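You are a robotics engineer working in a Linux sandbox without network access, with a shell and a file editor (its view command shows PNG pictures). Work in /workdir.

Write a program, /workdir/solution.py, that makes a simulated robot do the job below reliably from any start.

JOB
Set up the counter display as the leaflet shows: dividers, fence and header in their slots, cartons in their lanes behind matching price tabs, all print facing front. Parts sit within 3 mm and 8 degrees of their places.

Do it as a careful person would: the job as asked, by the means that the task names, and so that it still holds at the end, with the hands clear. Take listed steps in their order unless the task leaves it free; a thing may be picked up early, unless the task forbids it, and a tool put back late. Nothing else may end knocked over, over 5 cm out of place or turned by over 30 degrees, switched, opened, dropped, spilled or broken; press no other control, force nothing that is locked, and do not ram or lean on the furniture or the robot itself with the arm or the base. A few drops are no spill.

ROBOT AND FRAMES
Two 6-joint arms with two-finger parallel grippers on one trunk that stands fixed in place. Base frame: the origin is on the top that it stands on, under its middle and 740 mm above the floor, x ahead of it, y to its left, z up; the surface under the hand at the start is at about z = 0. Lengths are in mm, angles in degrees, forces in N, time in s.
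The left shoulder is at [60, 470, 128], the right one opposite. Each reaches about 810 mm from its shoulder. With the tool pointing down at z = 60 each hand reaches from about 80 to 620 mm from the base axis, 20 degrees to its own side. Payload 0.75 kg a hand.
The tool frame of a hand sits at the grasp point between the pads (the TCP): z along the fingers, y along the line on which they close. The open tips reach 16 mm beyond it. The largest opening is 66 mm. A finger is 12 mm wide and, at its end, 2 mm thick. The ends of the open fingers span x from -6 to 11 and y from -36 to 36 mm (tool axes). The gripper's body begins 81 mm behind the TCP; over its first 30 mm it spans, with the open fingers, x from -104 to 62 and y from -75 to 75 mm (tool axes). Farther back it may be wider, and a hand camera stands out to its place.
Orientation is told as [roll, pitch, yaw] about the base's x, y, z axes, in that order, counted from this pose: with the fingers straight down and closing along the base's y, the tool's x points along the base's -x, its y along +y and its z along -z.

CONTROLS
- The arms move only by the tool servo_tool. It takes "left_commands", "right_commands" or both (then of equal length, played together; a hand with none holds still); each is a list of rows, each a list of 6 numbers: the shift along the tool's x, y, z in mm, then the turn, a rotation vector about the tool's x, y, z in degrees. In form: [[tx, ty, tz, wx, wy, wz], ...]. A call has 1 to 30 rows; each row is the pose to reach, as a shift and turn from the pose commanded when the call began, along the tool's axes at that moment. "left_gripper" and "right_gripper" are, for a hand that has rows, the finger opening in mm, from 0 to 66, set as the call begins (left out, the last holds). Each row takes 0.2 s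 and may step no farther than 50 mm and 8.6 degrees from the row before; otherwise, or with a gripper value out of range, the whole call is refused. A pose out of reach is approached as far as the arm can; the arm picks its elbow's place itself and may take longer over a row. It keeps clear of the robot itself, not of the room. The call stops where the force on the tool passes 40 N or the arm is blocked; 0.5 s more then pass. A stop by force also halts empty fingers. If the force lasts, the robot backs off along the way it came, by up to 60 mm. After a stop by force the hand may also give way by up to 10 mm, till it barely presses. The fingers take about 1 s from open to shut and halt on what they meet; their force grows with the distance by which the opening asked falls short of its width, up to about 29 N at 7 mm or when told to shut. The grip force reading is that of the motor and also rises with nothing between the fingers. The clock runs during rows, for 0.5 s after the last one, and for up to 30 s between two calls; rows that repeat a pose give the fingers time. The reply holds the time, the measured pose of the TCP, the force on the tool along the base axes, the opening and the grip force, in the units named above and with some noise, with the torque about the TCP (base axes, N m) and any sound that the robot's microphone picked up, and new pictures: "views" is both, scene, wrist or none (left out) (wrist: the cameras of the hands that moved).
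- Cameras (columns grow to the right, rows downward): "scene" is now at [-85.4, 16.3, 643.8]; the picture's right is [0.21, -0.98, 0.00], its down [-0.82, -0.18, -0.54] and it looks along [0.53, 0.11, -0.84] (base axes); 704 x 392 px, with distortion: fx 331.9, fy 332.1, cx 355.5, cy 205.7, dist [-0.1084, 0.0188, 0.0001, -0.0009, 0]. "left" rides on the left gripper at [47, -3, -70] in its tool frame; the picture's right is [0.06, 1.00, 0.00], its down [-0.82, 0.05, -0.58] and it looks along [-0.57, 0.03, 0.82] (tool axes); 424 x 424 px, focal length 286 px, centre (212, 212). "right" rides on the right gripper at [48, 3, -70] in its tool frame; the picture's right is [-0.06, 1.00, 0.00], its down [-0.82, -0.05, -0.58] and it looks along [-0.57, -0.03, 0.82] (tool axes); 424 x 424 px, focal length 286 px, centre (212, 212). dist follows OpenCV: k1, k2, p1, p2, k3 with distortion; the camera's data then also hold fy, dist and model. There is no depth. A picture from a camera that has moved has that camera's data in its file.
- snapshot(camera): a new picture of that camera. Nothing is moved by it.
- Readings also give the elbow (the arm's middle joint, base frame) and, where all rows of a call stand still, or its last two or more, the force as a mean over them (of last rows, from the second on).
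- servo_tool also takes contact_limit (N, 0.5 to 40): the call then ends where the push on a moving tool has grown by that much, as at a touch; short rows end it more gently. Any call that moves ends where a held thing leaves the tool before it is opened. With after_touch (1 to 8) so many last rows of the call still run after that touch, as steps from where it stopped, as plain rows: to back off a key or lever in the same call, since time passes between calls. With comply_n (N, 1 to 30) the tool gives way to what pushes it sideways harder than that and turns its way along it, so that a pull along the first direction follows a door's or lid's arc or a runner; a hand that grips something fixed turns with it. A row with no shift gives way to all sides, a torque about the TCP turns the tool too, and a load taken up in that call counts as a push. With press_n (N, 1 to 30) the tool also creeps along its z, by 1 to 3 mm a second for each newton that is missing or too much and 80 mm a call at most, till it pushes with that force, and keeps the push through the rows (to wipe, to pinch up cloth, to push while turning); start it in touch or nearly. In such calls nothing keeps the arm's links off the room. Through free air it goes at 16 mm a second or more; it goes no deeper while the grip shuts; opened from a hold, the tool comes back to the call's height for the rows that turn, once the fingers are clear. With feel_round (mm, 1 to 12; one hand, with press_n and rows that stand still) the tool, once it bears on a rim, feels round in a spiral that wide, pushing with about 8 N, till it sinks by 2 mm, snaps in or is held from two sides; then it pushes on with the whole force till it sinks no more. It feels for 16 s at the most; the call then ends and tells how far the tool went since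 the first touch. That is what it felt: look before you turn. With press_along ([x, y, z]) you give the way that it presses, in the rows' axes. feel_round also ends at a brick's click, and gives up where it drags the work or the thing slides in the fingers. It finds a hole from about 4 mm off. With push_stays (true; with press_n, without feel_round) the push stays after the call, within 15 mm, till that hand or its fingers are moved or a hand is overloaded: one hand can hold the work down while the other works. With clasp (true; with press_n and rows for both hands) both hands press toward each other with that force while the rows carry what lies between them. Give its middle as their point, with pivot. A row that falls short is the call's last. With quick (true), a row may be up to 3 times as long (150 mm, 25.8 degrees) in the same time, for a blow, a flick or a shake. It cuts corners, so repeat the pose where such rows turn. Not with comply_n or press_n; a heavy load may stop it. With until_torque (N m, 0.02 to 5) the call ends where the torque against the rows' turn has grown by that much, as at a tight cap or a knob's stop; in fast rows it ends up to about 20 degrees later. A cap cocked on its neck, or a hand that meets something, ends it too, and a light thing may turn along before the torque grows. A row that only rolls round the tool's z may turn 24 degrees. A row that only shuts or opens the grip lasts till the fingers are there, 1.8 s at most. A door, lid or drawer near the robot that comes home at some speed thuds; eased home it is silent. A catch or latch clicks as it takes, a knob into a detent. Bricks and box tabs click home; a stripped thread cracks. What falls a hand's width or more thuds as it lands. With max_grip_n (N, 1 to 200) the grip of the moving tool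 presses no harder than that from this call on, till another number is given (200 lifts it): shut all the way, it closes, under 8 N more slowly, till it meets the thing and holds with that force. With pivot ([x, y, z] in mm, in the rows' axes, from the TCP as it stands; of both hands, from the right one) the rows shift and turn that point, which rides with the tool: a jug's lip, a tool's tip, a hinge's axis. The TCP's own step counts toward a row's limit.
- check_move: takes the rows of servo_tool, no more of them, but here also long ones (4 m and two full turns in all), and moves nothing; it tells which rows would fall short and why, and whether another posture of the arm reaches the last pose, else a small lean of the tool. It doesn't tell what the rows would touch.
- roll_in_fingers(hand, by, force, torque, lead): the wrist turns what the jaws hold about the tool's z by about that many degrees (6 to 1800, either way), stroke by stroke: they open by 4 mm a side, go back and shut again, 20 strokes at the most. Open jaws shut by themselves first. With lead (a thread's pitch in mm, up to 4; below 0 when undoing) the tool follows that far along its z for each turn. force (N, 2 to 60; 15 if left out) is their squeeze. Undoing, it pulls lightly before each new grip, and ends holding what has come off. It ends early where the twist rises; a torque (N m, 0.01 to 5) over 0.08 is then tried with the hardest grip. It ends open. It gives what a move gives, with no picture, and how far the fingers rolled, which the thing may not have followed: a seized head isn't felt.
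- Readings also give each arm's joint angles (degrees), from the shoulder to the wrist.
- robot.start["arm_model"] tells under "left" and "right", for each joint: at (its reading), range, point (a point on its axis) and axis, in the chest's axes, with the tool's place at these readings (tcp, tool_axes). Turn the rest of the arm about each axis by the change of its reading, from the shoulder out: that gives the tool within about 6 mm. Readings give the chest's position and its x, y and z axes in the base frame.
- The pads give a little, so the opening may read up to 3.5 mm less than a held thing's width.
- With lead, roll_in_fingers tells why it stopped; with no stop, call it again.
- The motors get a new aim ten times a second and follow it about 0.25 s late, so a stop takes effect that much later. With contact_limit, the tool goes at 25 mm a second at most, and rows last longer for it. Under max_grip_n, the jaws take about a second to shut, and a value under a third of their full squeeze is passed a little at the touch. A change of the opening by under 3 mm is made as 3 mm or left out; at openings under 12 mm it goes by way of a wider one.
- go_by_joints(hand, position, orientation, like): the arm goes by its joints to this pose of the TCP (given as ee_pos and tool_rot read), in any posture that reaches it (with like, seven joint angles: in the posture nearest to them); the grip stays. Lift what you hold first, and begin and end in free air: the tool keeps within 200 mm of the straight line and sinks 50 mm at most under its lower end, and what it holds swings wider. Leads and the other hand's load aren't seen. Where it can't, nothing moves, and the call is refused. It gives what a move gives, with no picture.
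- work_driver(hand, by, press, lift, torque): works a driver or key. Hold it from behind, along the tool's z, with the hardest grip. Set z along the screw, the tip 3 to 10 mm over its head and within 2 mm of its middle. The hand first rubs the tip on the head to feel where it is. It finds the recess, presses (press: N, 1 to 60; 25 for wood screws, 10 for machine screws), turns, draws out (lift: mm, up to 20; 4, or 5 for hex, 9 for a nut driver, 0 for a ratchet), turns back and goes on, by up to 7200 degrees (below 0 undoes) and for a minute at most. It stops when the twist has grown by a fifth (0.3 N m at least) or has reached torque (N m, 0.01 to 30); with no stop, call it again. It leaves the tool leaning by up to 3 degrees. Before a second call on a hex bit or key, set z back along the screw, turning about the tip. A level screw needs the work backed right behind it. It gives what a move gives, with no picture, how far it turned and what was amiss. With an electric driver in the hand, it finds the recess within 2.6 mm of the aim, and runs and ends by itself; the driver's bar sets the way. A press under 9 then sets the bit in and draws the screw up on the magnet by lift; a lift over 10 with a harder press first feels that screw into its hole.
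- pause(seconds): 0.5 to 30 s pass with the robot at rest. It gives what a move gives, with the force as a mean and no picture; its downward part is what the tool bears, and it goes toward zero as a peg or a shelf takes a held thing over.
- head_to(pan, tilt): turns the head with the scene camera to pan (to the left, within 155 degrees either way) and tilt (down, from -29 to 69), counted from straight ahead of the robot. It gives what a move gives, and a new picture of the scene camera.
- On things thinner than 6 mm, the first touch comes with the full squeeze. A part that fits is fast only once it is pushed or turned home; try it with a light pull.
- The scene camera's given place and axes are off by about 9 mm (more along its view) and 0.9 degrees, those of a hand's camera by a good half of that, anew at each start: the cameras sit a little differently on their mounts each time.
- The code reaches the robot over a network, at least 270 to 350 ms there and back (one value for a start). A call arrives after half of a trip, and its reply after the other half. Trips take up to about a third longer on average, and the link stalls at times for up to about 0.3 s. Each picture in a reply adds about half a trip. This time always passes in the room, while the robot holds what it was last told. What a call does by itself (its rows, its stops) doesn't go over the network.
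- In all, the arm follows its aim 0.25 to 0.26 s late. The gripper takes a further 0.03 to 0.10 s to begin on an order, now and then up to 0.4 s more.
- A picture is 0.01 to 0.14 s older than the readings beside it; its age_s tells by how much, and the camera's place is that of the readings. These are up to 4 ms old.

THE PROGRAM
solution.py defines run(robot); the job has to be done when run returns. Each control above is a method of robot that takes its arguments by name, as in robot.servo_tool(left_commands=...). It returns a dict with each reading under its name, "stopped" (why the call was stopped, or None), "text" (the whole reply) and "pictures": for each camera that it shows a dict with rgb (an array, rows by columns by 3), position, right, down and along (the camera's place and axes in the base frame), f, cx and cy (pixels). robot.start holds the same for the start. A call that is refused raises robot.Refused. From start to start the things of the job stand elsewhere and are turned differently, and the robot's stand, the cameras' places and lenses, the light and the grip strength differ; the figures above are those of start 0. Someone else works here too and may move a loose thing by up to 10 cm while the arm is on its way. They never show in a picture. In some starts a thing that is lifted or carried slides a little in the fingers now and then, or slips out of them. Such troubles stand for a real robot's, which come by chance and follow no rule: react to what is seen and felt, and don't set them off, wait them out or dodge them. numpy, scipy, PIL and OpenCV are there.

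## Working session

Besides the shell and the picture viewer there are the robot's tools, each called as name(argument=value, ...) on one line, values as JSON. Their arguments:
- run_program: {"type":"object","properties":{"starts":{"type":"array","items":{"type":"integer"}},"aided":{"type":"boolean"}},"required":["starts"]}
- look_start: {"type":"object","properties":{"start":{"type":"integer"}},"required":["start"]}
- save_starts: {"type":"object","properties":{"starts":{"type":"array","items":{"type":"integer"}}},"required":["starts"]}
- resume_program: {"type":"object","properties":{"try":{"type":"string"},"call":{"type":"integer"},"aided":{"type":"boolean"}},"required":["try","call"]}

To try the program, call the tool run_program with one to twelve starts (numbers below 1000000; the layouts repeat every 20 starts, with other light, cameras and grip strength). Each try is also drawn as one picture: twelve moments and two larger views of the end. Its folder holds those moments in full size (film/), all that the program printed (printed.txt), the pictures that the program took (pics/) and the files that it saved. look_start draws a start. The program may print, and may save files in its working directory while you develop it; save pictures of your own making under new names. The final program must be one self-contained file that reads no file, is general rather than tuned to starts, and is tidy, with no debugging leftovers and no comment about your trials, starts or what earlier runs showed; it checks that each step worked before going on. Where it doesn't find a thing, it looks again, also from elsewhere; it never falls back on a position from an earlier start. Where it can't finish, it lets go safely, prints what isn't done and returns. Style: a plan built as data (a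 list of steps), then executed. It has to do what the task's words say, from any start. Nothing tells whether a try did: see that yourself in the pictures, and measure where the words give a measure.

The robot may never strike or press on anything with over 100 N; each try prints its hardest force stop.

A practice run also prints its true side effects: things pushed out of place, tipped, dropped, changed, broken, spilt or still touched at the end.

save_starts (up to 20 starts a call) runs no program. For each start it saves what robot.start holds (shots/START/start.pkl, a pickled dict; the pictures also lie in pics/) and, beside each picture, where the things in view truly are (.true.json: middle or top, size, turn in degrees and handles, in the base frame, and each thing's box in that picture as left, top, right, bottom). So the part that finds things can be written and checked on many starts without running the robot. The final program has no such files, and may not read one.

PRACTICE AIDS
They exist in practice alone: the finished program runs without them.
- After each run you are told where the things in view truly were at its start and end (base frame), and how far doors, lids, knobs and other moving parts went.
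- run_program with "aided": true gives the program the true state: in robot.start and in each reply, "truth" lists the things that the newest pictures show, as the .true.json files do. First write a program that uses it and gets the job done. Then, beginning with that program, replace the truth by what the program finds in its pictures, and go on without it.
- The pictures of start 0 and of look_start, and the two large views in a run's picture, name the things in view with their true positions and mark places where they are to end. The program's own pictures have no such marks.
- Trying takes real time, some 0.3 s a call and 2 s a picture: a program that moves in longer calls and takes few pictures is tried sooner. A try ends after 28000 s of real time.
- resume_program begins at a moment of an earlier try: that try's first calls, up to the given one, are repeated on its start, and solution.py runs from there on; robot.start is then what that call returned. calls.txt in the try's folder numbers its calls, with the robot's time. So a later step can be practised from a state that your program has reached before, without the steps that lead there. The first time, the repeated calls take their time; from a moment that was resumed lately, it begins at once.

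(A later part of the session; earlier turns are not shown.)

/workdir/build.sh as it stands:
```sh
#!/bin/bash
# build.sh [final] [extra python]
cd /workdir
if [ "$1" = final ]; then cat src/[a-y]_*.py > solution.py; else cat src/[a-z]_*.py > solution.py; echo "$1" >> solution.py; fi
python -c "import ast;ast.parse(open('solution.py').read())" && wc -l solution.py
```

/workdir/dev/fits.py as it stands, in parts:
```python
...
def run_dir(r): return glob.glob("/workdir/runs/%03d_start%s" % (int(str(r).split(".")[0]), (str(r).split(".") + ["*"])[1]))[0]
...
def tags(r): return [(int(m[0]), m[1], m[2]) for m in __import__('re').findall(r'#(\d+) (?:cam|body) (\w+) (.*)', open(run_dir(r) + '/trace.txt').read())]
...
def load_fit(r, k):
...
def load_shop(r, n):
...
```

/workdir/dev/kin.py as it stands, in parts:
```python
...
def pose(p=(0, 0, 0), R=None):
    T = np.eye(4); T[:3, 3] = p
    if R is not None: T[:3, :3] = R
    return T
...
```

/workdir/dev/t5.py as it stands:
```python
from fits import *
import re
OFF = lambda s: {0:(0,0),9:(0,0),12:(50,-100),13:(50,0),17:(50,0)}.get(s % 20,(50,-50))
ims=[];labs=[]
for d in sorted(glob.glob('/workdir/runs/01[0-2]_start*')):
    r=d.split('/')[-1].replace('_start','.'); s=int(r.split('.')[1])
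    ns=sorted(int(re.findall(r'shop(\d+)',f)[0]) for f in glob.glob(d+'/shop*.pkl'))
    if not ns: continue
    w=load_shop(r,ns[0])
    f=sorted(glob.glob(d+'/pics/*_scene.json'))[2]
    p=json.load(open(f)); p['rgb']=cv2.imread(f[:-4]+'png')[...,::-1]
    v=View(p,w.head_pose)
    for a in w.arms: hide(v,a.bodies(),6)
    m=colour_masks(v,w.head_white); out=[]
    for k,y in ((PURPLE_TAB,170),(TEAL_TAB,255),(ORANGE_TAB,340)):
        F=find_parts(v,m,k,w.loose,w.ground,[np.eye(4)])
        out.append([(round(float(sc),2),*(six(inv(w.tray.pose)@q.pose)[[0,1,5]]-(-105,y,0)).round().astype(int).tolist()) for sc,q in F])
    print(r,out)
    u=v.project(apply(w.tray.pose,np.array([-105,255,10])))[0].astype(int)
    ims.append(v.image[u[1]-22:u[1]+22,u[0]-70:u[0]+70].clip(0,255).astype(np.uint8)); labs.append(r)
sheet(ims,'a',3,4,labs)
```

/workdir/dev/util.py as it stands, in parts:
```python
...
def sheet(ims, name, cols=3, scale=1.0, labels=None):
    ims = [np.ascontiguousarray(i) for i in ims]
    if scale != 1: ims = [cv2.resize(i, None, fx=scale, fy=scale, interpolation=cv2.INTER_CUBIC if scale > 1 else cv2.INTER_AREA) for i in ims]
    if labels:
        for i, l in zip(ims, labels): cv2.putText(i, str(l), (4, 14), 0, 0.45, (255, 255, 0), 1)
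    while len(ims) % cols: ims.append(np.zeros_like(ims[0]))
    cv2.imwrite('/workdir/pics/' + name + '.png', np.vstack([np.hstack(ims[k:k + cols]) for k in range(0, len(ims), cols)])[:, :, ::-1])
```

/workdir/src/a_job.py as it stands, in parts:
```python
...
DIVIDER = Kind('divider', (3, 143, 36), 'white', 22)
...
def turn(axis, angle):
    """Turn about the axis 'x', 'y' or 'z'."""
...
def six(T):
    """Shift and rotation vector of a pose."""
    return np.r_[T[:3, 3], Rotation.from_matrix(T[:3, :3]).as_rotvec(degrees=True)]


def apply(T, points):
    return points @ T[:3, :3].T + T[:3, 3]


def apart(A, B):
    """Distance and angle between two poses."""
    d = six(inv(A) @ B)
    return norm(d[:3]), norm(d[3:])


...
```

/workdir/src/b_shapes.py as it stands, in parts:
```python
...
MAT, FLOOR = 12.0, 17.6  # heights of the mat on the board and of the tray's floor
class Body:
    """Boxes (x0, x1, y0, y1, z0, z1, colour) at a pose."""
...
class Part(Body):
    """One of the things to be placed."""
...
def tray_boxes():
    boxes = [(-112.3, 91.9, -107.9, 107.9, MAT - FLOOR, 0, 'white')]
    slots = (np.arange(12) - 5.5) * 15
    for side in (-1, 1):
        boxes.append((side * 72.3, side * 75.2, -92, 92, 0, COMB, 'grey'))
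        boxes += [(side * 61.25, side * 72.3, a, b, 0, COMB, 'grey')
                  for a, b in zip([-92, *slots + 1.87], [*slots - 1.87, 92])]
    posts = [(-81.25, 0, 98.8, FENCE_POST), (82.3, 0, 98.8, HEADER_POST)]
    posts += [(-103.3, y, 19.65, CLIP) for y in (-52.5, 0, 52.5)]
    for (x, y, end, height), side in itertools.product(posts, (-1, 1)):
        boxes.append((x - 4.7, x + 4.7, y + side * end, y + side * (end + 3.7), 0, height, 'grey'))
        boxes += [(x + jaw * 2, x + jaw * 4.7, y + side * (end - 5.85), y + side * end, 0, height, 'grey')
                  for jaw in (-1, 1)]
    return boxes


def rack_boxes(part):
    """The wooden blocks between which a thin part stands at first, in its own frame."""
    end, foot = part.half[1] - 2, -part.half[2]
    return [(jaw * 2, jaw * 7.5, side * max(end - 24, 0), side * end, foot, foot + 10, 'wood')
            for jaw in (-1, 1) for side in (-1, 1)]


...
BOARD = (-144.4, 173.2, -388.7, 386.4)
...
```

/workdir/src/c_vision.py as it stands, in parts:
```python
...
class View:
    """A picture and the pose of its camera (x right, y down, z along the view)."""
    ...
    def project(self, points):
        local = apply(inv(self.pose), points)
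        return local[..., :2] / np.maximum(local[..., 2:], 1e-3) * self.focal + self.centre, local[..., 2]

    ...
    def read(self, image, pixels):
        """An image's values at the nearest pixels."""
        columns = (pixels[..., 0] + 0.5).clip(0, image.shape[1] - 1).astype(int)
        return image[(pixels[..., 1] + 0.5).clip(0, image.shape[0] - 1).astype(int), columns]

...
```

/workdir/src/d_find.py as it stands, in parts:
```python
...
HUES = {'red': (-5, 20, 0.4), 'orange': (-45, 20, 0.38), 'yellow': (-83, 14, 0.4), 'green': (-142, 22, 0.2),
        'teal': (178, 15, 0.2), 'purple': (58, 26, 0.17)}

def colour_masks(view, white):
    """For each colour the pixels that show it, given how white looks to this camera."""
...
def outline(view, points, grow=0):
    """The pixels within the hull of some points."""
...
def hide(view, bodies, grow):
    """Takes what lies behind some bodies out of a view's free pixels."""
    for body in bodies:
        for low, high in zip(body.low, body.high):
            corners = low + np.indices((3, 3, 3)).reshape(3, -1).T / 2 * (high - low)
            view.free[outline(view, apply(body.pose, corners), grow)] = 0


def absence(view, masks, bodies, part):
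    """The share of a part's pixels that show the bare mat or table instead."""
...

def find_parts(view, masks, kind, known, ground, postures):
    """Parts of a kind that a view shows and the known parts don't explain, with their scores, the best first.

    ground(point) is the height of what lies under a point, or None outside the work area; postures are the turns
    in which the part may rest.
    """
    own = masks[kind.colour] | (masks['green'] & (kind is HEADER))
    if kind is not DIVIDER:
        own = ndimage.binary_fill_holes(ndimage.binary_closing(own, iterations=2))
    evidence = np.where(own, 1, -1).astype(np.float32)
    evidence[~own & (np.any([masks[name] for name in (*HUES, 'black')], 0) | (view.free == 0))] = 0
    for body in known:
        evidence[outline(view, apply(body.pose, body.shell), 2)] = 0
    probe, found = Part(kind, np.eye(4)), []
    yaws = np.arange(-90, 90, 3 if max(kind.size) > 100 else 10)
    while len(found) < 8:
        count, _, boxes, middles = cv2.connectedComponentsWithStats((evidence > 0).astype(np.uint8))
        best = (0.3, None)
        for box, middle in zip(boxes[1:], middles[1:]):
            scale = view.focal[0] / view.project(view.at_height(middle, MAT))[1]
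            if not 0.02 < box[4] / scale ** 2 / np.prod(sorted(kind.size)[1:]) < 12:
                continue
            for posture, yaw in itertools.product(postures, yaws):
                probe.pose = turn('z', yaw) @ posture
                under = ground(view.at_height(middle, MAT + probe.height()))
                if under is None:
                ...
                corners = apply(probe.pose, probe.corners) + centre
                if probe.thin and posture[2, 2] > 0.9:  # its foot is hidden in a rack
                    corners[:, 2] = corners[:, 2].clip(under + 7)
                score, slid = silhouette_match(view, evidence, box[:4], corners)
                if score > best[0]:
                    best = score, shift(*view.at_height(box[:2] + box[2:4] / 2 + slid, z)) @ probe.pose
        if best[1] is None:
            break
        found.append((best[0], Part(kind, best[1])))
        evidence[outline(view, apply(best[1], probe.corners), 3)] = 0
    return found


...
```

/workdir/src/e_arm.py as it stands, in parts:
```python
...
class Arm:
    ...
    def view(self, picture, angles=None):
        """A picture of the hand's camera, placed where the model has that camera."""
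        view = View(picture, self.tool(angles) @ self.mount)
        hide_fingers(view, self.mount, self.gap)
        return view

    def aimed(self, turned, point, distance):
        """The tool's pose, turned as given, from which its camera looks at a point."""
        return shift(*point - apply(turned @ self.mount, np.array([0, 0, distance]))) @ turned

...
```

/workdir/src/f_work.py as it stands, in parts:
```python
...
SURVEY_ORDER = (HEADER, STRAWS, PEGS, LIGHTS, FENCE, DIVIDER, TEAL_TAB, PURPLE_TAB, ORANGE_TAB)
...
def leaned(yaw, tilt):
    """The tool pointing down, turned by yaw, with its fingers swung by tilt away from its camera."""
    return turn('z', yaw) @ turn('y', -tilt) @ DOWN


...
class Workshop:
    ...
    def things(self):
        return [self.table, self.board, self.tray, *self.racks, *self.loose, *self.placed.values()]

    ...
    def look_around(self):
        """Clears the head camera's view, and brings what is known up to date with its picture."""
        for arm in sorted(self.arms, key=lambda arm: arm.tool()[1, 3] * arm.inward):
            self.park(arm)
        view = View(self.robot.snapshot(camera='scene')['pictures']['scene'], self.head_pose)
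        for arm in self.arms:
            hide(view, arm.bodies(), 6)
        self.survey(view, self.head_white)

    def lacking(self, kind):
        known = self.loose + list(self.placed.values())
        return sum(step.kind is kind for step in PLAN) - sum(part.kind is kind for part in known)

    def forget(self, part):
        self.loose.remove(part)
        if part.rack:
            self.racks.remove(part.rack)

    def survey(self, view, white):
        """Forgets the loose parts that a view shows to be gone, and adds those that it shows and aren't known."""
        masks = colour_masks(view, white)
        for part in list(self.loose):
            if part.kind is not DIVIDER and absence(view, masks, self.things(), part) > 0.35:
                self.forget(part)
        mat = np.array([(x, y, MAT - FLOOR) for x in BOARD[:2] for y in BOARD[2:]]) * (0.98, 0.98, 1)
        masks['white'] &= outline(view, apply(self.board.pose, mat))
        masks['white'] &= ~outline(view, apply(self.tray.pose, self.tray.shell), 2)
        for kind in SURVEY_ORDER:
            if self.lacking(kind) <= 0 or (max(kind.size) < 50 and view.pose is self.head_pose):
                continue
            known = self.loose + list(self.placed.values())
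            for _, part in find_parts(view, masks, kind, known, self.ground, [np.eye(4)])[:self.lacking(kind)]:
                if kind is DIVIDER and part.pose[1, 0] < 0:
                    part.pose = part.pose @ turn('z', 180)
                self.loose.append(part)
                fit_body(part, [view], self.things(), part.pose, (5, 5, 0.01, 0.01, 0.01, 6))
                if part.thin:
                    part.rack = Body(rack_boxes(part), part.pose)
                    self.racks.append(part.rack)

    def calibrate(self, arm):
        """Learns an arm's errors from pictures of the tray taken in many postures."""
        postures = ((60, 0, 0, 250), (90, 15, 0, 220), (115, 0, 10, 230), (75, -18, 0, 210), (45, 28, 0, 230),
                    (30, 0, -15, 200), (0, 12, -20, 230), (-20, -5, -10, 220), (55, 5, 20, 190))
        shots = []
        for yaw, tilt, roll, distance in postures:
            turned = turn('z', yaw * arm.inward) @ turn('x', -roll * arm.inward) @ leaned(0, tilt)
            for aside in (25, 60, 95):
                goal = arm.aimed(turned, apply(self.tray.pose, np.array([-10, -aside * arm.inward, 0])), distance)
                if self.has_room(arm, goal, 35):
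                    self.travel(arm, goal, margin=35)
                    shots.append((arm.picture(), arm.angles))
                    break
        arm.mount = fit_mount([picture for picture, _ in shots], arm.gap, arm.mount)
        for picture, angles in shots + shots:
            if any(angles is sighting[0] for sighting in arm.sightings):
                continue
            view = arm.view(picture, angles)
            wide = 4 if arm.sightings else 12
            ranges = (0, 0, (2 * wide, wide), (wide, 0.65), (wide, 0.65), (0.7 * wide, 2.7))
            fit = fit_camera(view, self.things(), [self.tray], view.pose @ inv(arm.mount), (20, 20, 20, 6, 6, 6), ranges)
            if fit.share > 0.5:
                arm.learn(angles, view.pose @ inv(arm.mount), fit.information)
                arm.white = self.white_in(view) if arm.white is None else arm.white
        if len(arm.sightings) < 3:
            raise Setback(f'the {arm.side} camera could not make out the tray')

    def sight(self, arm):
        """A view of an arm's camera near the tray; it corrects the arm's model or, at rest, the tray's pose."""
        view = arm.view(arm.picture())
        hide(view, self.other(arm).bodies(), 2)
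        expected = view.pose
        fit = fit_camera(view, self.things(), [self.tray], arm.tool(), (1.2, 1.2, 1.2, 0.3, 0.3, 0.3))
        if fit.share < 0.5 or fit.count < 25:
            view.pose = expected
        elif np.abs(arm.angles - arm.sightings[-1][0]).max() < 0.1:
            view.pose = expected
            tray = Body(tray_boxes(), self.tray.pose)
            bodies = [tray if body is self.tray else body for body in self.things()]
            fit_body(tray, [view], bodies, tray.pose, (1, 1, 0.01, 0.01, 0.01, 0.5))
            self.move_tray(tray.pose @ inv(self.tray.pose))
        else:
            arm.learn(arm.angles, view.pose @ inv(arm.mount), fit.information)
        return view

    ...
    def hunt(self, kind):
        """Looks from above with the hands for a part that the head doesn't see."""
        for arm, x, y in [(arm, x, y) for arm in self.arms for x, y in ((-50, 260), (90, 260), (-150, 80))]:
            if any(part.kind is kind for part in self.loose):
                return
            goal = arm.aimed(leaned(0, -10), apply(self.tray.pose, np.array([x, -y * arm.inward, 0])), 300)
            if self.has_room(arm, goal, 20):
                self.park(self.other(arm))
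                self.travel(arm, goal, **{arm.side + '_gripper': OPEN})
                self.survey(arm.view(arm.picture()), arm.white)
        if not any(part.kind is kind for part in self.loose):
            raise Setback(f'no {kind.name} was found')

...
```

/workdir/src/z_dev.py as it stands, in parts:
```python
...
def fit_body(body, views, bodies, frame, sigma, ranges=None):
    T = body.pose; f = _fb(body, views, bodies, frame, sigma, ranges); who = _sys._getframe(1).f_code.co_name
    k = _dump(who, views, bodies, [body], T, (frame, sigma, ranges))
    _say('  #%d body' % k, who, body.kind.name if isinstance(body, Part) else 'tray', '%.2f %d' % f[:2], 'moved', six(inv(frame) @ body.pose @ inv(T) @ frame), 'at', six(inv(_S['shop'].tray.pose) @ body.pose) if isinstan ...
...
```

View /workdir/pics/f.png

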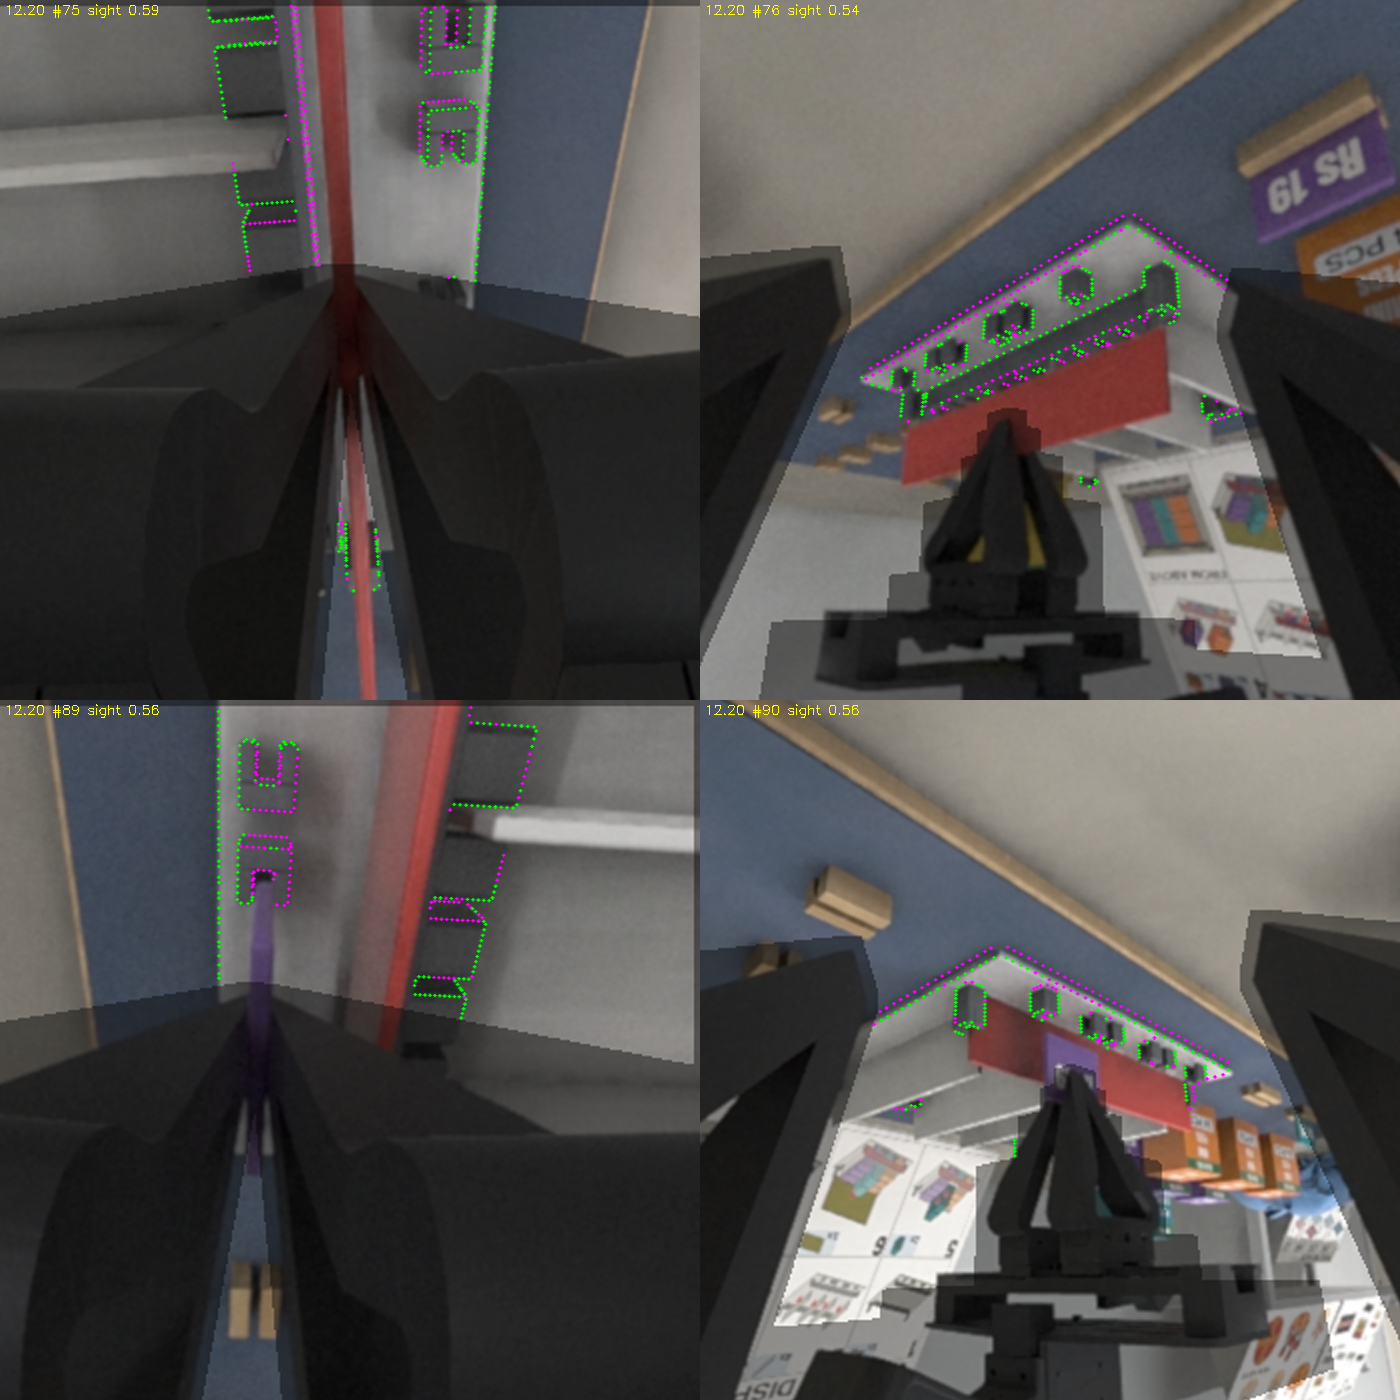

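```bash
cd /workdir/dev; cat > t7.py <<'E'
from fits import *
res={}
for r in ('12.20','12.81','12.92','12.93'):
    for k,tag,rest in tags(r):
        if tag!='sight' or rest.startswith('tray') or k<74: continue
        d,views,bodies,tg=load_fit(r,k); v=views[0]; T=tg[0].pose
        if apply(inv(T),v.pose[:3,3])[0]>-160: continue
        for name,(a,b) in dict(front=((-112.3,-100),(-112.3,100)),).items():
            zs=np.arange(2,-9,-0.5); prof=[]
            for z in zs:
                P=np.linspace((*a,z),(*b,z),60); u=v.project(apply(T,P))[0]; u=u[v.read(v.free,u)>0]
                prof.append(cv2.remap(v.image[...,0],u[None].astype(np.float32),None,cv2.INTER_LINEAR).mean())
            print(r,k,np.round(prof).astype(int))
print(zs)
E
python t7.py
```

```text
12.20 76 [107 107 106 103  98  92  84  76  68  59  51  45  39  36  34  34  33  34  34  35  35  35]
12.20 78 [109 110 110 108 104  98  91  83  74  65  57  49  43  39  37  36  36  36  36  37  37  38]
12.20 80 [106 104 100  95  88  80  72  63  55  47  41  37  35  34  34  34  35  35  36  37  37  38]
12.20 90 [163 161 155 145 132 118 103  89  76  65  58  54  52  52  53  53  54  55  56  57  57  58]
12.20 93 [147 146 140 132 120 107  94  81  69  59  52  48  46  46  46  47  48  48  49  50  50  51]
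12.20 95 [132 131 126 118 107  95  83  72  61  52  46  42  41  40  41  42  42  43  44  44  45  45]
12.81 78 [131 131 129 126 122 115 107  98  88  78  69  60  53  48  45  43  42  42  42  42  43  44]
12.81 80 [122 122 121 117 112 105  97  88  79  70  61  53  48  44  41  40  40  40  41  41  42  43]
12.81 82 [126 122 117 110 102  93  83  73  64  56  50  45  43  42  41  42  42  43  43  44  45  46]
12.92 76 [122 123 122 118 112 103  93  83  73  63  53  45  40  37  36  36  37  38  38  39  40  40]
12.92 78 [117 118 117 114 109 101  92  82  71  61  51  43  38  36  35  35  36  36  37  38  39  39]
12.92 80 [123 122 119 112 104  94  84  74  63  53  45  40  37  36  37  37  38  39  40  41  41  42]
12.92 90 [131 126 121 113 105  95  85  76  67  59  52  48  45  43  43  43  43  44  44  45  45  46]
12.92 92 [128 125 119 112 103  94  83  74  64  56  49  45  42  41  40  40  41  41  42  42  43  43]
12.92 95 [127 123 117 110 101  91  80  71  62  54  49  45  42  41  41  41  42  42  43  43  44  44]
12.93 76 [117 119 121 120 116 109 100  91  80  67  54  45  39  37  37  37  38  39  39  40  41  41]
12.93 78 [112 114 116 114 109 103  94  85  75  62  51  42  37  36  36  36  37  37  38  38  39  39]
12.93 81 [122 123 123 121 114 105  96  86  76  63  51  43  39  37  38  38  39  40  40  41  42  42]
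12.93 84 [115 116 117 114 108 101  92  83  72  60  48  41  37  36  36  37  37  38  39  39  40  41]
12.93 88 [110 111 111 108 101  93  85  76  66  54  44  37  34  33  33  34  35  35  36  37  37  38]
12.93 91 [119 121 122 119 113 104  95  85  74  61  50  42  39  38  38  39  40  41  41  42  43  43]
12.93 94 [118 119 119 116 110 101  92  82  72  59  48  41  37  36  36  37  38  38  39  40  41  41]
12.93 97 [120 122 124 122 117 109 100  90  79  66  54  44  40  38  38  39  40  41  41  42  43  43]
12.93 101 [124 126 127 123 117 108  99  89  77  63  51  43  39  38  38  39  40  41  42  42  43  44]
12.93 104 [106 108 110 110 106 100  93  84  75  63  51  41  36  33  33  34  34  35  36  36  37  38]
12.93 106 [117 119 119 114 107  98  89  79  67  54  44  38  36  36  37  38  38  39  40  41  42  42]
[ 2.   1.5  1.   0.5  0.  -0.5 -1.  -1.5 -2.  -2.5 -3.  -3.5 -4.  -4.5 -5.  -5.5 -6.  -6.5 -7.  -7.5 -8.  -8.5]
```

```bash
cd /workdir/dev; ls ../runs/012_start92/pics | grep png | sed -n 60,70p | tr '\n' ' '; python - <<'E'
from fits import *
ims=[]
for r in ('12.92','12.93'):
    d=run_dir(r)
    F=[f for f in sorted(glob.glob(d+'/pics/*_left.png'))]
    ims+=[cv2.imread(f)[...,::-1] for f in F[-2:]]
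sheet(ims,'a',4,1)
E
```

```text
202_left.png 204_scene.png 206_right.png 208_right.png 210_right.png 223_right.png 224_left.png 231_left.png 235_left.png 236_right.png 240_scene.png 
```

View /workdir/pics/a.png

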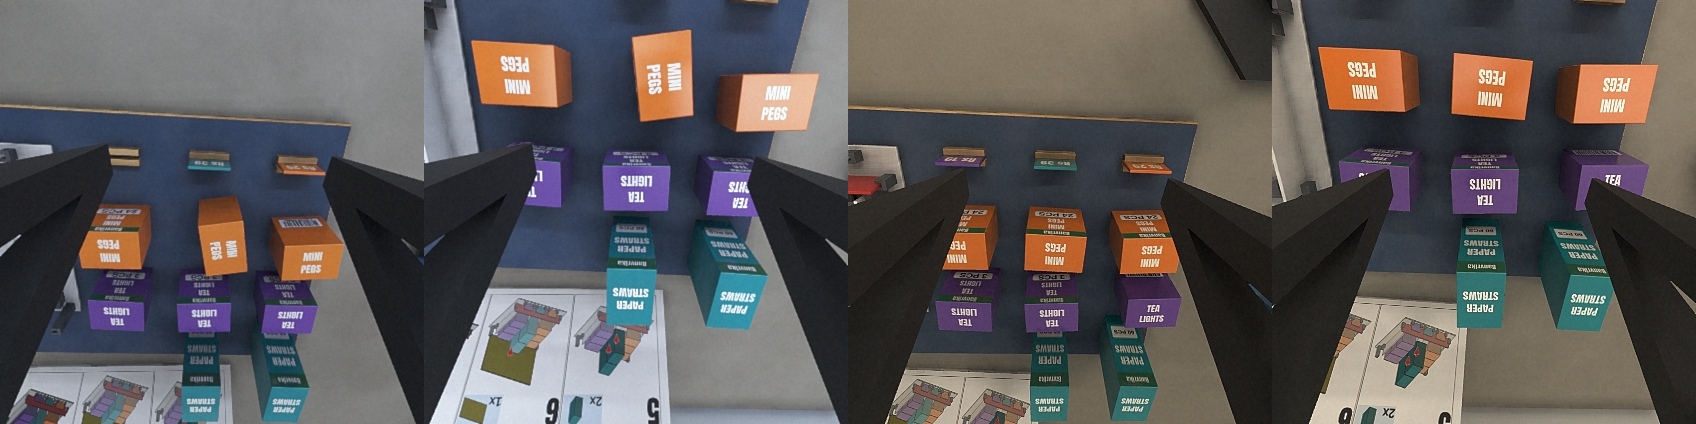

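```bash
cd /workdir; python - <<'E'
def edit(f,*pairs):
    s=open(f).read()
    for a,b in pairs:
        assert s.count(a)==1,(s.count(a),a)
        s=s.replace(a,b)
    open(f,'w').write(s)
edit('src/b_shapes.py',("107.9, MAT - FLOOR, 0, 'white')]","107.9, -3, 0, 'white')]"))
edit('src/d_find.py',("'teal': (178, 15, 0.2)","'teal': (181, 18, 0.14)"),("best = (0.3, None)","best = (0.3 if max(kind.size) > 50 else 0.15, None)"))
edit('src/f_work.py',("            if self.lacking(kind) <= 0 or (max(kind.size) < 50 and view.pose is self.head_pose):","            if self.lacking(kind) <= 0:"),
("if fit.share < 0.5 or fit.count < 25:","if fit.share < 0.4 or fit.count < 25:"),
("((-50, 260), (90, 260), (-150, 80))]:","itertools.product((-90, 20, 130), (190, 320))]:"),
("arm.aimed(leaned(0, -10), apply(self.tray.pose, np.array([x, -y * arm.inward, 0])), 300)","arm.aimed(leaned(0, 5), apply(self.tray.pose, np.array([x, -y * arm.inward, 0])), 270)"))
E
cat > dev/ed.py <<'E'
def edit(f,*pairs):
    f='/workdir/src/'+f if '/' not in f else f
    s=open(f).read()
    for a,b in pairs:
        if isinstance(a,tuple):
            assert s.count(a[0])==1,(s.count(a[0]),a[0])
            i=s.index(a[0]); j=s.index(a[1],i) if a[1] else len(s); s=s[:i]+b+s[j:]
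        else:
            assert s.count(a)==1,(s.count(a),a)
            s=s.replace(a,b)
    open(f,'w').write(s)
E
cd dev; python t5.py; cat > t8.py <<'E'
from fits import *
import re
for r in ('12.20','12.81','12.92','12.93'):
    d=run_dir(r); s=int(r.split('.')[1])
    ns=sorted(int(re.findall(r'shop(\d+)',f)[0]) for f in glob.glob(d+'/shop*.pkl'))
    for n,f in ((ns[0],sorted(glob.glob(d+'/pics/*_scene.json'))[2]),(ns[-1],sorted(glob.glob(d+'/pics/*_scene.json'))[-1])):
        w=load_shop(r,n); old=list(w.loose); w.loose=[]; w.racks=[]
        p=json.load(open(f)); p['rgb']=cv2.imread(f[:-4]+'png')[...,::-1]
        v=View(p,w.head_pose); t=time.time()
        if n==ns[0]:
            for a in w.arms: hide(v,a.bodies(),6)
        w.survey(v,w.head_white)
        print(r,n,'%.1fs'%(time.time()-t),' '.join('%s%s'%(q.kind.name[:3],six(inv(w.tray.pose)@q.pose)[[0,1,5]].round().astype(int).tolist()) for q in w.loose if 'div' not in q.kind.name))
E
python t8.py
```

```text
011.60 [[(0.57, 2, 0, 0)], [(0.4, 2, 1, 0)], [(0.76, -3, -5, 0)]]
011.61 [[(0.6, 3, 1, 0)], [(0.54, 1, 0, 0)], [(0.68, 0, -2, 0)]]
011.64 [[(0.58, 2, 0, 0)], [(0.33, 3, 3, -10)], [(0.7, -2, -3, 0)]]
011.72 [[(0.66, 2, -1, 0)], [(0.57, 3, 1, 0)], [(0.74, -1, -2, 0)]]
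011.73 [[(0.64, 2, 2, 0)], [(0.44, -1, 1, 0)], [(0.73, -3, -2, 0)]]
012.20 [[(0.57, 1, 1, 0)], [(0.31, 0, 1, -10)], [(0.7, -3, -4, 0)]]
012.81 [[(0.6, 2, 1, 0)], [(0.48, 0, 0, 0)], [(0.68, 0, 0, 0)]]
012.92 [[(0.61, 0, -1, 0)], [(0.52, 1, 1, 0)], [(0.64, 0, -1, 0)]]
012.93 [[(0.5, 2, 1, 0)], [(0.41, 0, -1, -10)], [(0.66, -3, -4, 0)]]
12.20 4 1.8s hea[141, -285, 0] str[126, 345, -1] str[125, 257, 1] peg[-34, 346, 3] peg[-34, 258, -1] peg[-34, 169, 2] tea[43, 169, -1] tea[44, 345, 1] tea[43, 257, 4] fen[-101, -255, 0] tea[-105, 256, -2] pur[-105, 171, 1] ora[-106, 340, 2]
12.20 280 1.7s hea[142, -285, 0] str[126, 346, -1] str[125, 257, 1] peg[-34, 345, 3] peg[-34, 258, -2] peg[-33, 169, 2] tea[44, 169, -1] tea[44, 345, 1] tea[43, 257, 4] tea[-105, 256, 1] ora[-106, 339, 2]
12.81 4 1.9s hea[141, -285, 1] str[127, 346, -1] str[127, 258, 2] peg[-34, 170, 3] peg[-33, 258, -2] peg[-34, 347, 2] tea[44, 170, -2] tea[45, 346, 4] tea[45, 258, 6] fen[-100, -256, 0] tea[-105, 254, 1] pur[-112, 171, -1] ora[-104, 341, 2]
12.81 238 1.7s hea[141, -286, 1] str[127, 345, -1] str[127, 257, 1] peg[-33, 258, -2] peg[-62, 179, -1] peg[-33, 346, 3] tea[45, 169, -1] tea[41, 349, -31] tea[46, 257, 6] tea[-104, 253, 1] pur[-94, 172, 0] ora[-104, 341, 2]
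12.92 4 2.0s hea[145, -285, 1] str[128, 346, -2] str[128, 257, 1] peg[-33, 169, 1] peg[-38, 272, -79] peg[-26, 356, 7] tea[45, 169, -1] tea[46, 258, 4] tea[46, 347, 1] fen[-101, -255, 0] tea[-104, 257, -1] pur[-113, 169, 0] ora[-105, 342, 1]
12.92 282 1.9s hea[146, -284, 1] str[127, 347, -1] str[128, 258, 1] peg[-33, 169, 1] peg[-38, 273, -79] peg[-27, 356, 7] tea[45, 170, -1] tea[46, 258, 5] tea[46, 347, 3] tea[-105, 257, -1] ora[-105, 342, 1]
12.93 4 1.8s hea[147, -286, 0] str[126, 345, -2] str[126, 257, 1] peg[-34, 345, 3] peg[-34, 257, -4] peg[-34, 170, 3] tea[43, 170, -2] tea[36, 360, 2] tea[42, 257, 4] fen[-101, -255, 0] tea[-103, 251, -10] pur[-103, 171, 0] ora[-106, 338, 2]
12.93 257 1.3s hea[148, -285, 1] str[126, 345, -2] str[126, 257, 1] peg[-34, 345, 2] peg[-34, 170, 3] peg[-34, 258, -4] tea[44, 170, -2] tea[36, 360, 2] tea[43, 257, 4] tea[-103, 252, -10] pur[-103, 171, 0] ora[-105, 339, 2]
```

```bash
cd /workdir/dev; python - <<'E'
from ed import edit
edit('f_work.py',(("    def survey(self, view, white):","    def calibrate"),'''    def survey(self, view, white, anew=False):
        """Adds the loose parts that a view shows and that aren't known; anew, it also doubts the known ones."""
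        masks = colour_masks(view, white)
        mat = np.array([(x, y, MAT - FLOOR) for x in BOARD[:2] for y in BOARD[2:]]) * (0.98, 0.98, 1)
        masks['white'] &= outline(view, apply(self.board.pose, mat))
        masks['white'] &= ~outline(view, apply(self.tray.pose, self.tray.shell), 2)
        for kind in SURVEY_ORDER:
            doubted = [part for part in self.loose if anew and part.kind is kind]
            known = [part for part in self.loose + list(self.placed.values())
                     if part not in doubted and kind.colour in (part.kind.colour, 'white')]
            count = self.lacking(kind) + len(doubted)
            found = find_parts(view, masks, kind, known, self.ground, [np.eye(4)], count)
            new = [part for part in found if all(apart(part.pose, old.pose)[0] > 10 for old in doubted)]
            unseen = {old: absence(view, masks, self.things(), old) * (kind is not DIVIDER) for old in doubted
                      if all(apart(part.pose, old.pose)[0] > 10 for part in found)}
            for old in sorted(unseen, key=unseen.get, reverse=True):
                if unseen[old] > 0.35 or len(new) > self.lacking(kind):
                    self.forget(old)
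            for part in new[:self.lacking(kind)]:
                self.add(part, view)

    def add(self, part, view):
        if part.kind is DIVIDER and part.pose[1, 0] < 0:
            part.pose = part.pose @ turn('z', 180)
        self.loose.append(part)
        if max(part.kind.size) > 50:
            fit_body(part, [view], self.things(), part.pose, (5, 5, 0.01, 0.01, 0.01, 6))
        if part.thin:
            part.rack = Body(rack_boxes(part), part.pose)
            self.racks.append(part.rack)

'''),("self.survey(view, self.head_white)","self.survey(view, self.head_white, anew=True)"))
edit('d_find.py',("def find_parts(view, masks, kind, known, ground, postures):","def find_parts(view, masks, kind, known, ground, postures, most):"),
("that a view shows and the known parts don't explain, with their scores, the best first.","that a view shows and the known parts don't explain, the surest first."),
("while len(found) < 8:","while len(found) < most:"),("found.append((best[0], Part(kind, best[1])))","found.append(Part(kind, best[1]))"),
("count, _, boxes, middles = cv2","_, _, boxes, middles = cv2"))
E
cat > t8.py <<'E'
from fits import *
import re
for r in ('12.20','12.81','12.92','12.93'):
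    d=run_dir(r); s=int(r.split('.')[1])
    ns=sorted(int(re.findall(r'shop(\d+)',f)[0]) for f in glob.glob(d+'/shop*.pkl'))
    w=load_shop(r,ns[0])
    for f in sorted(glob.glob(d+'/pics/*_scene.json'))[2:7]:
        old=list(w.loose)
        p=json.load(open(f)); p['rgb']=cv2.imread(f[:-4]+'png')[...,::-1]
        v=View(p,w.head_pose); t=time.time()
        for a in w.arms: hide(v,a.bodies(),6)
        w.survey(v,w.head_white,True)
        S=lambda L:' '.join('%s%s'%(q.kind.name[:3],six(inv(w.tray.pose)@q.pose)[[0,1,5]].round().astype(int).tolist()) for q in L)
        print(r,f[-14:-11],'%.1fs'%(time.time()-t),len(w.loose),'new',S([q for q in w.loose if q not in old]),'gone',S([q for q in old if q not in w.loose]))
E
python t8.py
```

```text
12.20 005 1.6s 17 new tea[-105, 256, -10] pur[-104, 171, 0] ora[-108, 336, 0] gone 
12.20 042 1.5s 17 new  gone 
12.20 080 1.4s 17 new  gone 
12.20 114 1.4s 17 new  gone 
12.20 145 1.3s 17 new  gone 
12.81 005 1.8s 17 new tea[-105, 255, 0] pur[-103, 171, 0] ora[-105, 340, 0] gone 
12.81 042 1.7s 17 new peg[-62, 180, -1] gone peg[-34, 170, 3]
12.81 079 1.5s 17 new  gone 
12.81 113 1.5s 17 new  gone 
12.81 145 1.5s 17 new  gone 
12.92 005 1.8s 17 new tea[-104, 256, 0] pur[-105, 169, 0] ora[-105, 339, 0] gone 
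12.92 042 1.7s 17 new  gone 
12.92 075 1.5s 17 new  gone 
12.92 107 1.4s 17 new  gone 
12.92 138 1.4s 17 new  gone 
12.93 005 1.7s 17 new tea[-105, 254, -10] pur[-103, 171, 0] ora[-108, 336, 0] gone 
12.93 042 1.5s 17 new  gone 
12.93 080 1.3s 17 new  gone 
12.93 112 1.3s 17 new  gone 
12.93 143 1.3s 17 new  gone 
```

```bash
cd /workdir; ./build.sh ""
```

```text
1423 solution.py
```

run_program(starts=[80,101,112,113])

```text
start 80: the program ran to its end; ended at 844 s after 379 calls; force stops 0; side effects: display purple1 is still touched; picture: runs/013_start80/film.png
truly, at the start (base frame, mm): lane divider middle [320.0, -165.0, 30.0], turned 0.0 degrees; lane divider middle [320.0, -220.0, 30.0], turned 0.0 degrees; lane divider middle [320.0, -275.0, 30.0], turned 0.0 degrees; lane divider middle [320.0, -330.0, 30.0], turned 0.0 degrees; front fence middle [195.0, -250.0, 30.0], turned -90.0 degrees; header panel middle [441.0, -280.0, 82.0], turned -90.0 degrees; orange price tab middle [190.0, 345.0, 28.0], turned -90.0 degrees; peg carton middle [262.0, 350.0, 41.0], turned -87.0 degrees; peg carton middle [262.0, 262.0, 41.0], turned -92.0 degrees; peg carton middle [262.0, 174.0, 41.0], turned -89.0 degrees; teal price tab middle [190.0, 260.0, 28.0], turned -90.0 degrees; straw carton middle [422.0, 350.0, 60.0], turned -92.0 degrees; straw carton middle [422.0, 262.0, 60.0], turned -89.0 degrees; purple price tab middle [190.0, 175.0, 28.0], turned -90.0 degrees; tea light carton middle [340.0, 350.0, 41.0], turned -89.0 degrees; tea light carton middle [340.0, 262.0, 41.0], turned -87.0 degrees
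truly, at the end (base frame, mm): lane divider middle [296.0, 88.0, 36.0], turned 0.0 degrees; lane divider middle [296.0, 28.0, 36.0], turned 0.0 degrees; lane divider middle [296.0, -17.0, 36.0], turned 0.0 degrees; lane divider middle [296.0, -78.0, 36.0], turned 0.0 degrees; front fence middle [214.0, 5.0, 36.0], turned -90.0 degrees; header panel middle [440.0, -280.0, 82.0], turned -90.0 degrees; orange price tab middle [193.0, 57.0, 34.0], turned -90.0 degrees; peg carton middle [262.0, 350.0, 41.0], turned -87.0 degrees; peg carton middle [262.0, 262.0, 41.0], turned -92.0 degrees; peg carton middle [262.0, 174.0, 41.0], turned -89.0 degrees; teal price tab middle [192.0, 5.0, 34.0], turned -90.0 degrees; straw carton middle [422.0, 350.0, 60.0], turned -92.0 degrees; straw carton middle [422.0, 262.0, 60.0], turned -89.0 degrees; purple price tab middle [192.0, -47.0, 34.0], turned -90.0 degrees; tea light carton middle [340.0, 350.0, 41.0], turned -89.0 degrees; tea light carton middle [271.0, 429.0, 221.0], turned 90.0 degrees
tea light carton: the left hand met something on its way down
Not done: Step(kind=Kind(name='tea light carton', size=(39, 54, 58), colour='purple', bite=17), x=0, y=-52.5, yaw=0, gates=((36.0, -5), (13.7, 0)))
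cpu 58 real 987

start 101: the program ran to its end; ended at 450 s after 208 calls; force stops 0; side effects: none; picture: runs/013_start101/film.png
truly, at the start (base frame, mm): lane divider middle [370.0, -215.0, 30.0], turned 0.0 degrees; lane divider middle [370.0, -270.0, 30.0], turned 0.0 degrees; lane divider middle [370.0, -325.0, 30.0], turned 0.0 degrees; lane divider middle [370.0, -380.0, 30.0], turned 0.0 degrees; front fence middle [245.0, -300.0, 30.0], turned -90.0 degrees; header panel middle [491.0, -330.0, 82.0], turned -90.0 degrees; orange price tab middle [240.0, 295.0, 28.0], turned -90.0 degrees; peg carton middle [312.0, 300.0, 41.0], turned -87.0 degrees; peg carton middle [312.0, 212.0, 41.0], turned -92.0 degrees; peg carton middle [312.0, 124.0, 41.0], turned -89.0 degrees; teal price tab middle [240.0, 210.0, 28.0], turned -90.0 degrees; straw carton middle [472.0, 300.0, 60.0], turned -92.0 degrees; straw carton middle [472.0, 212.0, 60.0], turned -89.0 degrees; purple price tab middle [240.0, 125.0, 28.0], turned -90.0 degrees; tea light carton middle [390.0, 300.0, 41.0], turned -89.0 degrees; tea light carton middle [390.0, 212.0, 41.0], turned -87.0 degrees
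truly, at the end (base frame, mm): lane divider middle [345.0, 37.0, 36.0], turned 0.0 degrees; lane divider middle [346.0, -23.0, 36.0], turned 0.0 degrees; lane divider middle [346.0, -67.0, 36.0], turned 0.0 degrees; lane divider middle [346.0, -127.0, 36.0], turned 0.0 degrees; front fence middle [264.0, -44.0, 36.0], turned -90.0 degrees; header panel middle [491.0, -330.0, 82.0], turned -90.0 degrees; orange price tab middle [240.0, 295.0, 28.0], turned -90.0 degrees; peg carton middle [312.0, 300.0, 41.0], turned -87.0 degrees; peg carton middle [274.0, 213.0, 41.0], turned -91.0 degrees; peg carton middle [312.0, 124.0, 41.0], turned -89.0 degrees; teal price tab middle [240.0, 210.0, 28.0], turned -90.0 degrees; straw carton middle [472.0, 300.0, 60.0], turned -92.0 degrees; straw carton middle [472.0, 212.0, 60.0], turned -89.0 degrees; purple price tab middle [241.0, -98.0, 34.0], turned -90.0 degrees; tea light carton middle [390.0, 300.0, 41.0], turned -89.0 degrees; tea light carton middle [390.0, 212.0, 41.0], turned -87.0 degrees
teal tab: no way to grip a teal tab
Not done: Step(kind=Kind(name='teal tab', size=(3, 38, 32), colour='teal', bite=16), x=-103.3, y=0, yaw=0, gates=((12.7, 0),))
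cpu 36 real 502

start 112: the program ran to its end; ended at 809 s after 366 calls; force stops 0; side effects: none; picture: runs/013_start112/film.png
truly, at the start (base frame, mm): lane divider middle [370.0, -265.0, 30.0], turned 0.0 degrees; lane divider middle [370.0, -320.0, 30.0], turned 0.0 degrees; lane divider middle [370.0, -375.0, 30.0], turned 0.0 degrees; lane divider middle [370.0, -430.0, 30.0], turned 0.0 degrees; front fence middle [245.0, -350.0, 30.0], turned -90.0 degrees; header panel middle [494.0, -380.0, 82.0], turned -90.0 degrees; orange price tab middle [240.0, 245.0, 28.0], turned -90.0 degrees; peg carton middle [318.0, 259.0, 41.0], turned 95.0 degrees; peg carton middle [307.0, 176.0, 41.0], turned 10.0 degrees; peg carton middle [312.0, 74.0, 41.0], turned -89.0 degrees; teal price tab middle [240.0, 160.0, 28.0], turned -90.0 degrees; straw carton middle [472.0, 250.0, 60.0], turned -92.0 degrees; straw carton middle [472.0, 162.0, 60.0], turned -89.0 degrees; purple price tab middle [240.0, 75.0, 28.0], turned -90.0 degrees; tea light carton middle [390.0, 250.0, 41.0], turned -89.0 degrees; tea light carton middle [390.0, 162.0, 41.0], turned -87.0 degrees
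truly, at the end (base frame, mm): lane divider middle [345.0, -13.0, 36.0], turned 0.0 degrees; lane divider middle [345.0, -72.0, 36.0], turned 0.0 degrees; lane divider middle [345.0, -117.0, 36.0], turned 0.0 degrees; lane divider middle [346.0, -177.0, 36.0], turned 0.0 degrees; front fence middle [264.0, -94.0, 36.0], turned -90.0 degrees; header panel middle [495.0, -380.0, 82.0], turned -90.0 degrees; orange price tab middle [243.0, -43.0, 34.0], turned -90.0 degrees; peg carton middle [318.0, 259.0, 41.0], turned 95.0 degrees; peg carton middle [307.0, 176.0, 41.0], turned 10.0 degrees; peg carton middle [312.0, 74.0, 41.0], turned -89.0 degrees; teal price tab middle [242.0, -95.0, 34.0], turned -90.0 degrees; straw carton middle [472.0, 250.0, 60.0], turned -92.0 degrees; straw carton middle [472.0, 162.0, 60.0], turned -89.0 degrees; purple price tab middle [241.0, -147.0, 34.0], turned -90.0 degrees; tea light carton middle [390.0, 250.0, 41.0], turned -89.0 degrees; tea light carton middle [392.0, 160.0, 41.0], turned -87.0 degrees
tea light carton: the left arm stopped: stopped in row 5 (left hand): the held thing left the tool; the commanded pose is now the measured one
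Not done: Step(kind=Kind(name='tea light carton', size=(39, 54, 58), colour='purple', bite=17), x=0, y=-52.5, yaw=0, gates=((36.0, -5), (13.7, 0)))
cpu 66 real 955

start 113: the program ran to its end; ended at 1334 s after 622 calls; force stops 0; side effects: none; picture: runs/013_start113/film.png
truly, at the start (base frame, mm): lane divider middle [370.0, -165.0, 30.0], turned 0.0 degrees; lane divider middle [370.0, -220.0, 30.0], turned 0.0 degrees; lane divider middle [370.0, -275.0, 30.0], turned 0.0 degrees; lane divider middle [370.0, -330.0, 30.0], turned 0.0 degrees; front fence middle [245.0, -250.0, 30.0], turned -90.0 degrees; header panel middle [494.0, -280.0, 82.0], turned -90.0 degrees; orange price tab middle [240.0, 345.0, 28.0], turned -90.0 degrees; peg carton middle [312.0, 350.0, 41.0], turned -87.0 degrees; peg carton middle [312.0, 262.0, 41.0], turned -92.0 degrees; peg carton middle [312.0, 174.0, 41.0], turned -89.0 degrees; teal price tab middle [240.0, 260.0, 28.0], turned -90.0 degrees; straw carton middle [472.0, 350.0, 60.0], turned -92.0 degrees; straw carton middle [472.0, 262.0, 60.0], turned -89.0 degrees; purple price tab middle [240.0, 175.0, 28.0], turned -90.0 degrees; tea light carton middle [382.0, 365.0, 41.0], turned 93.0 degrees; tea light carton middle [390.0, 262.0, 41.0], turned -87.0 degrees
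truly, at the end (base frame, mm): lane divider middle [346.0, 88.0, 36.0], turned 0.0 degrees; lane divider middle [346.0, 27.0, 36.0], turned 0.0 degrees; lane divider middle [345.0, -17.0, 36.0], turned 0.0 degrees; lane divider middle [345.0, -77.0, 36.0], turned 0.0 degrees; front fence middle [264.0, 6.0, 36.0], turned -90.0 degrees; header panel middle [495.0, -280.0, 82.0], turned -90.0 degrees; orange price tab middle [242.0, 58.0, 34.0], turned -90.0 degrees; peg carton middle [306.0, 57.0, 58.0], turned -90.0 degrees; peg carton middle [348.0, 57.0, 47.0], turned -90.0 degrees; peg carton middle [387.0, 58.0, 47.0], turned -90.0 degrees; teal price tab middle [242.0, 5.0, 34.0], turned -90.0 degrees; straw carton middle [472.0, 350.0, 60.0], turned -92.0 degrees; straw carton middle [472.0, 262.0, 60.0], turned -89.0 degrees; purple price tab middle [242.0, -47.0, 34.0], turned -90.0 degrees; tea light carton middle [304.0, -47.0, 57.0], turned -90.0 degrees; tea light carton middle [347.0, -46.0, 47.0], turned -90.0 degrees
tea light carton: the tea light carton is not where it was
peg carton: the peg carton is off its place
peg carton: the peg carton is not where it was
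peg carton: the peg carton is not where it was
peg carton: the peg carton is not where it was
peg carton: the peg carton is not where it was
peg carton: the peg carton is not where it was
Not done: Step(kind=Kind(name='peg carton', size=(39, 54, 58), colour='orange', bite=17), x=-40.3, y=52.5, yaw=0, gates=((36.0, -5), (13.7, 0)))
cpu 106 real 1538
```

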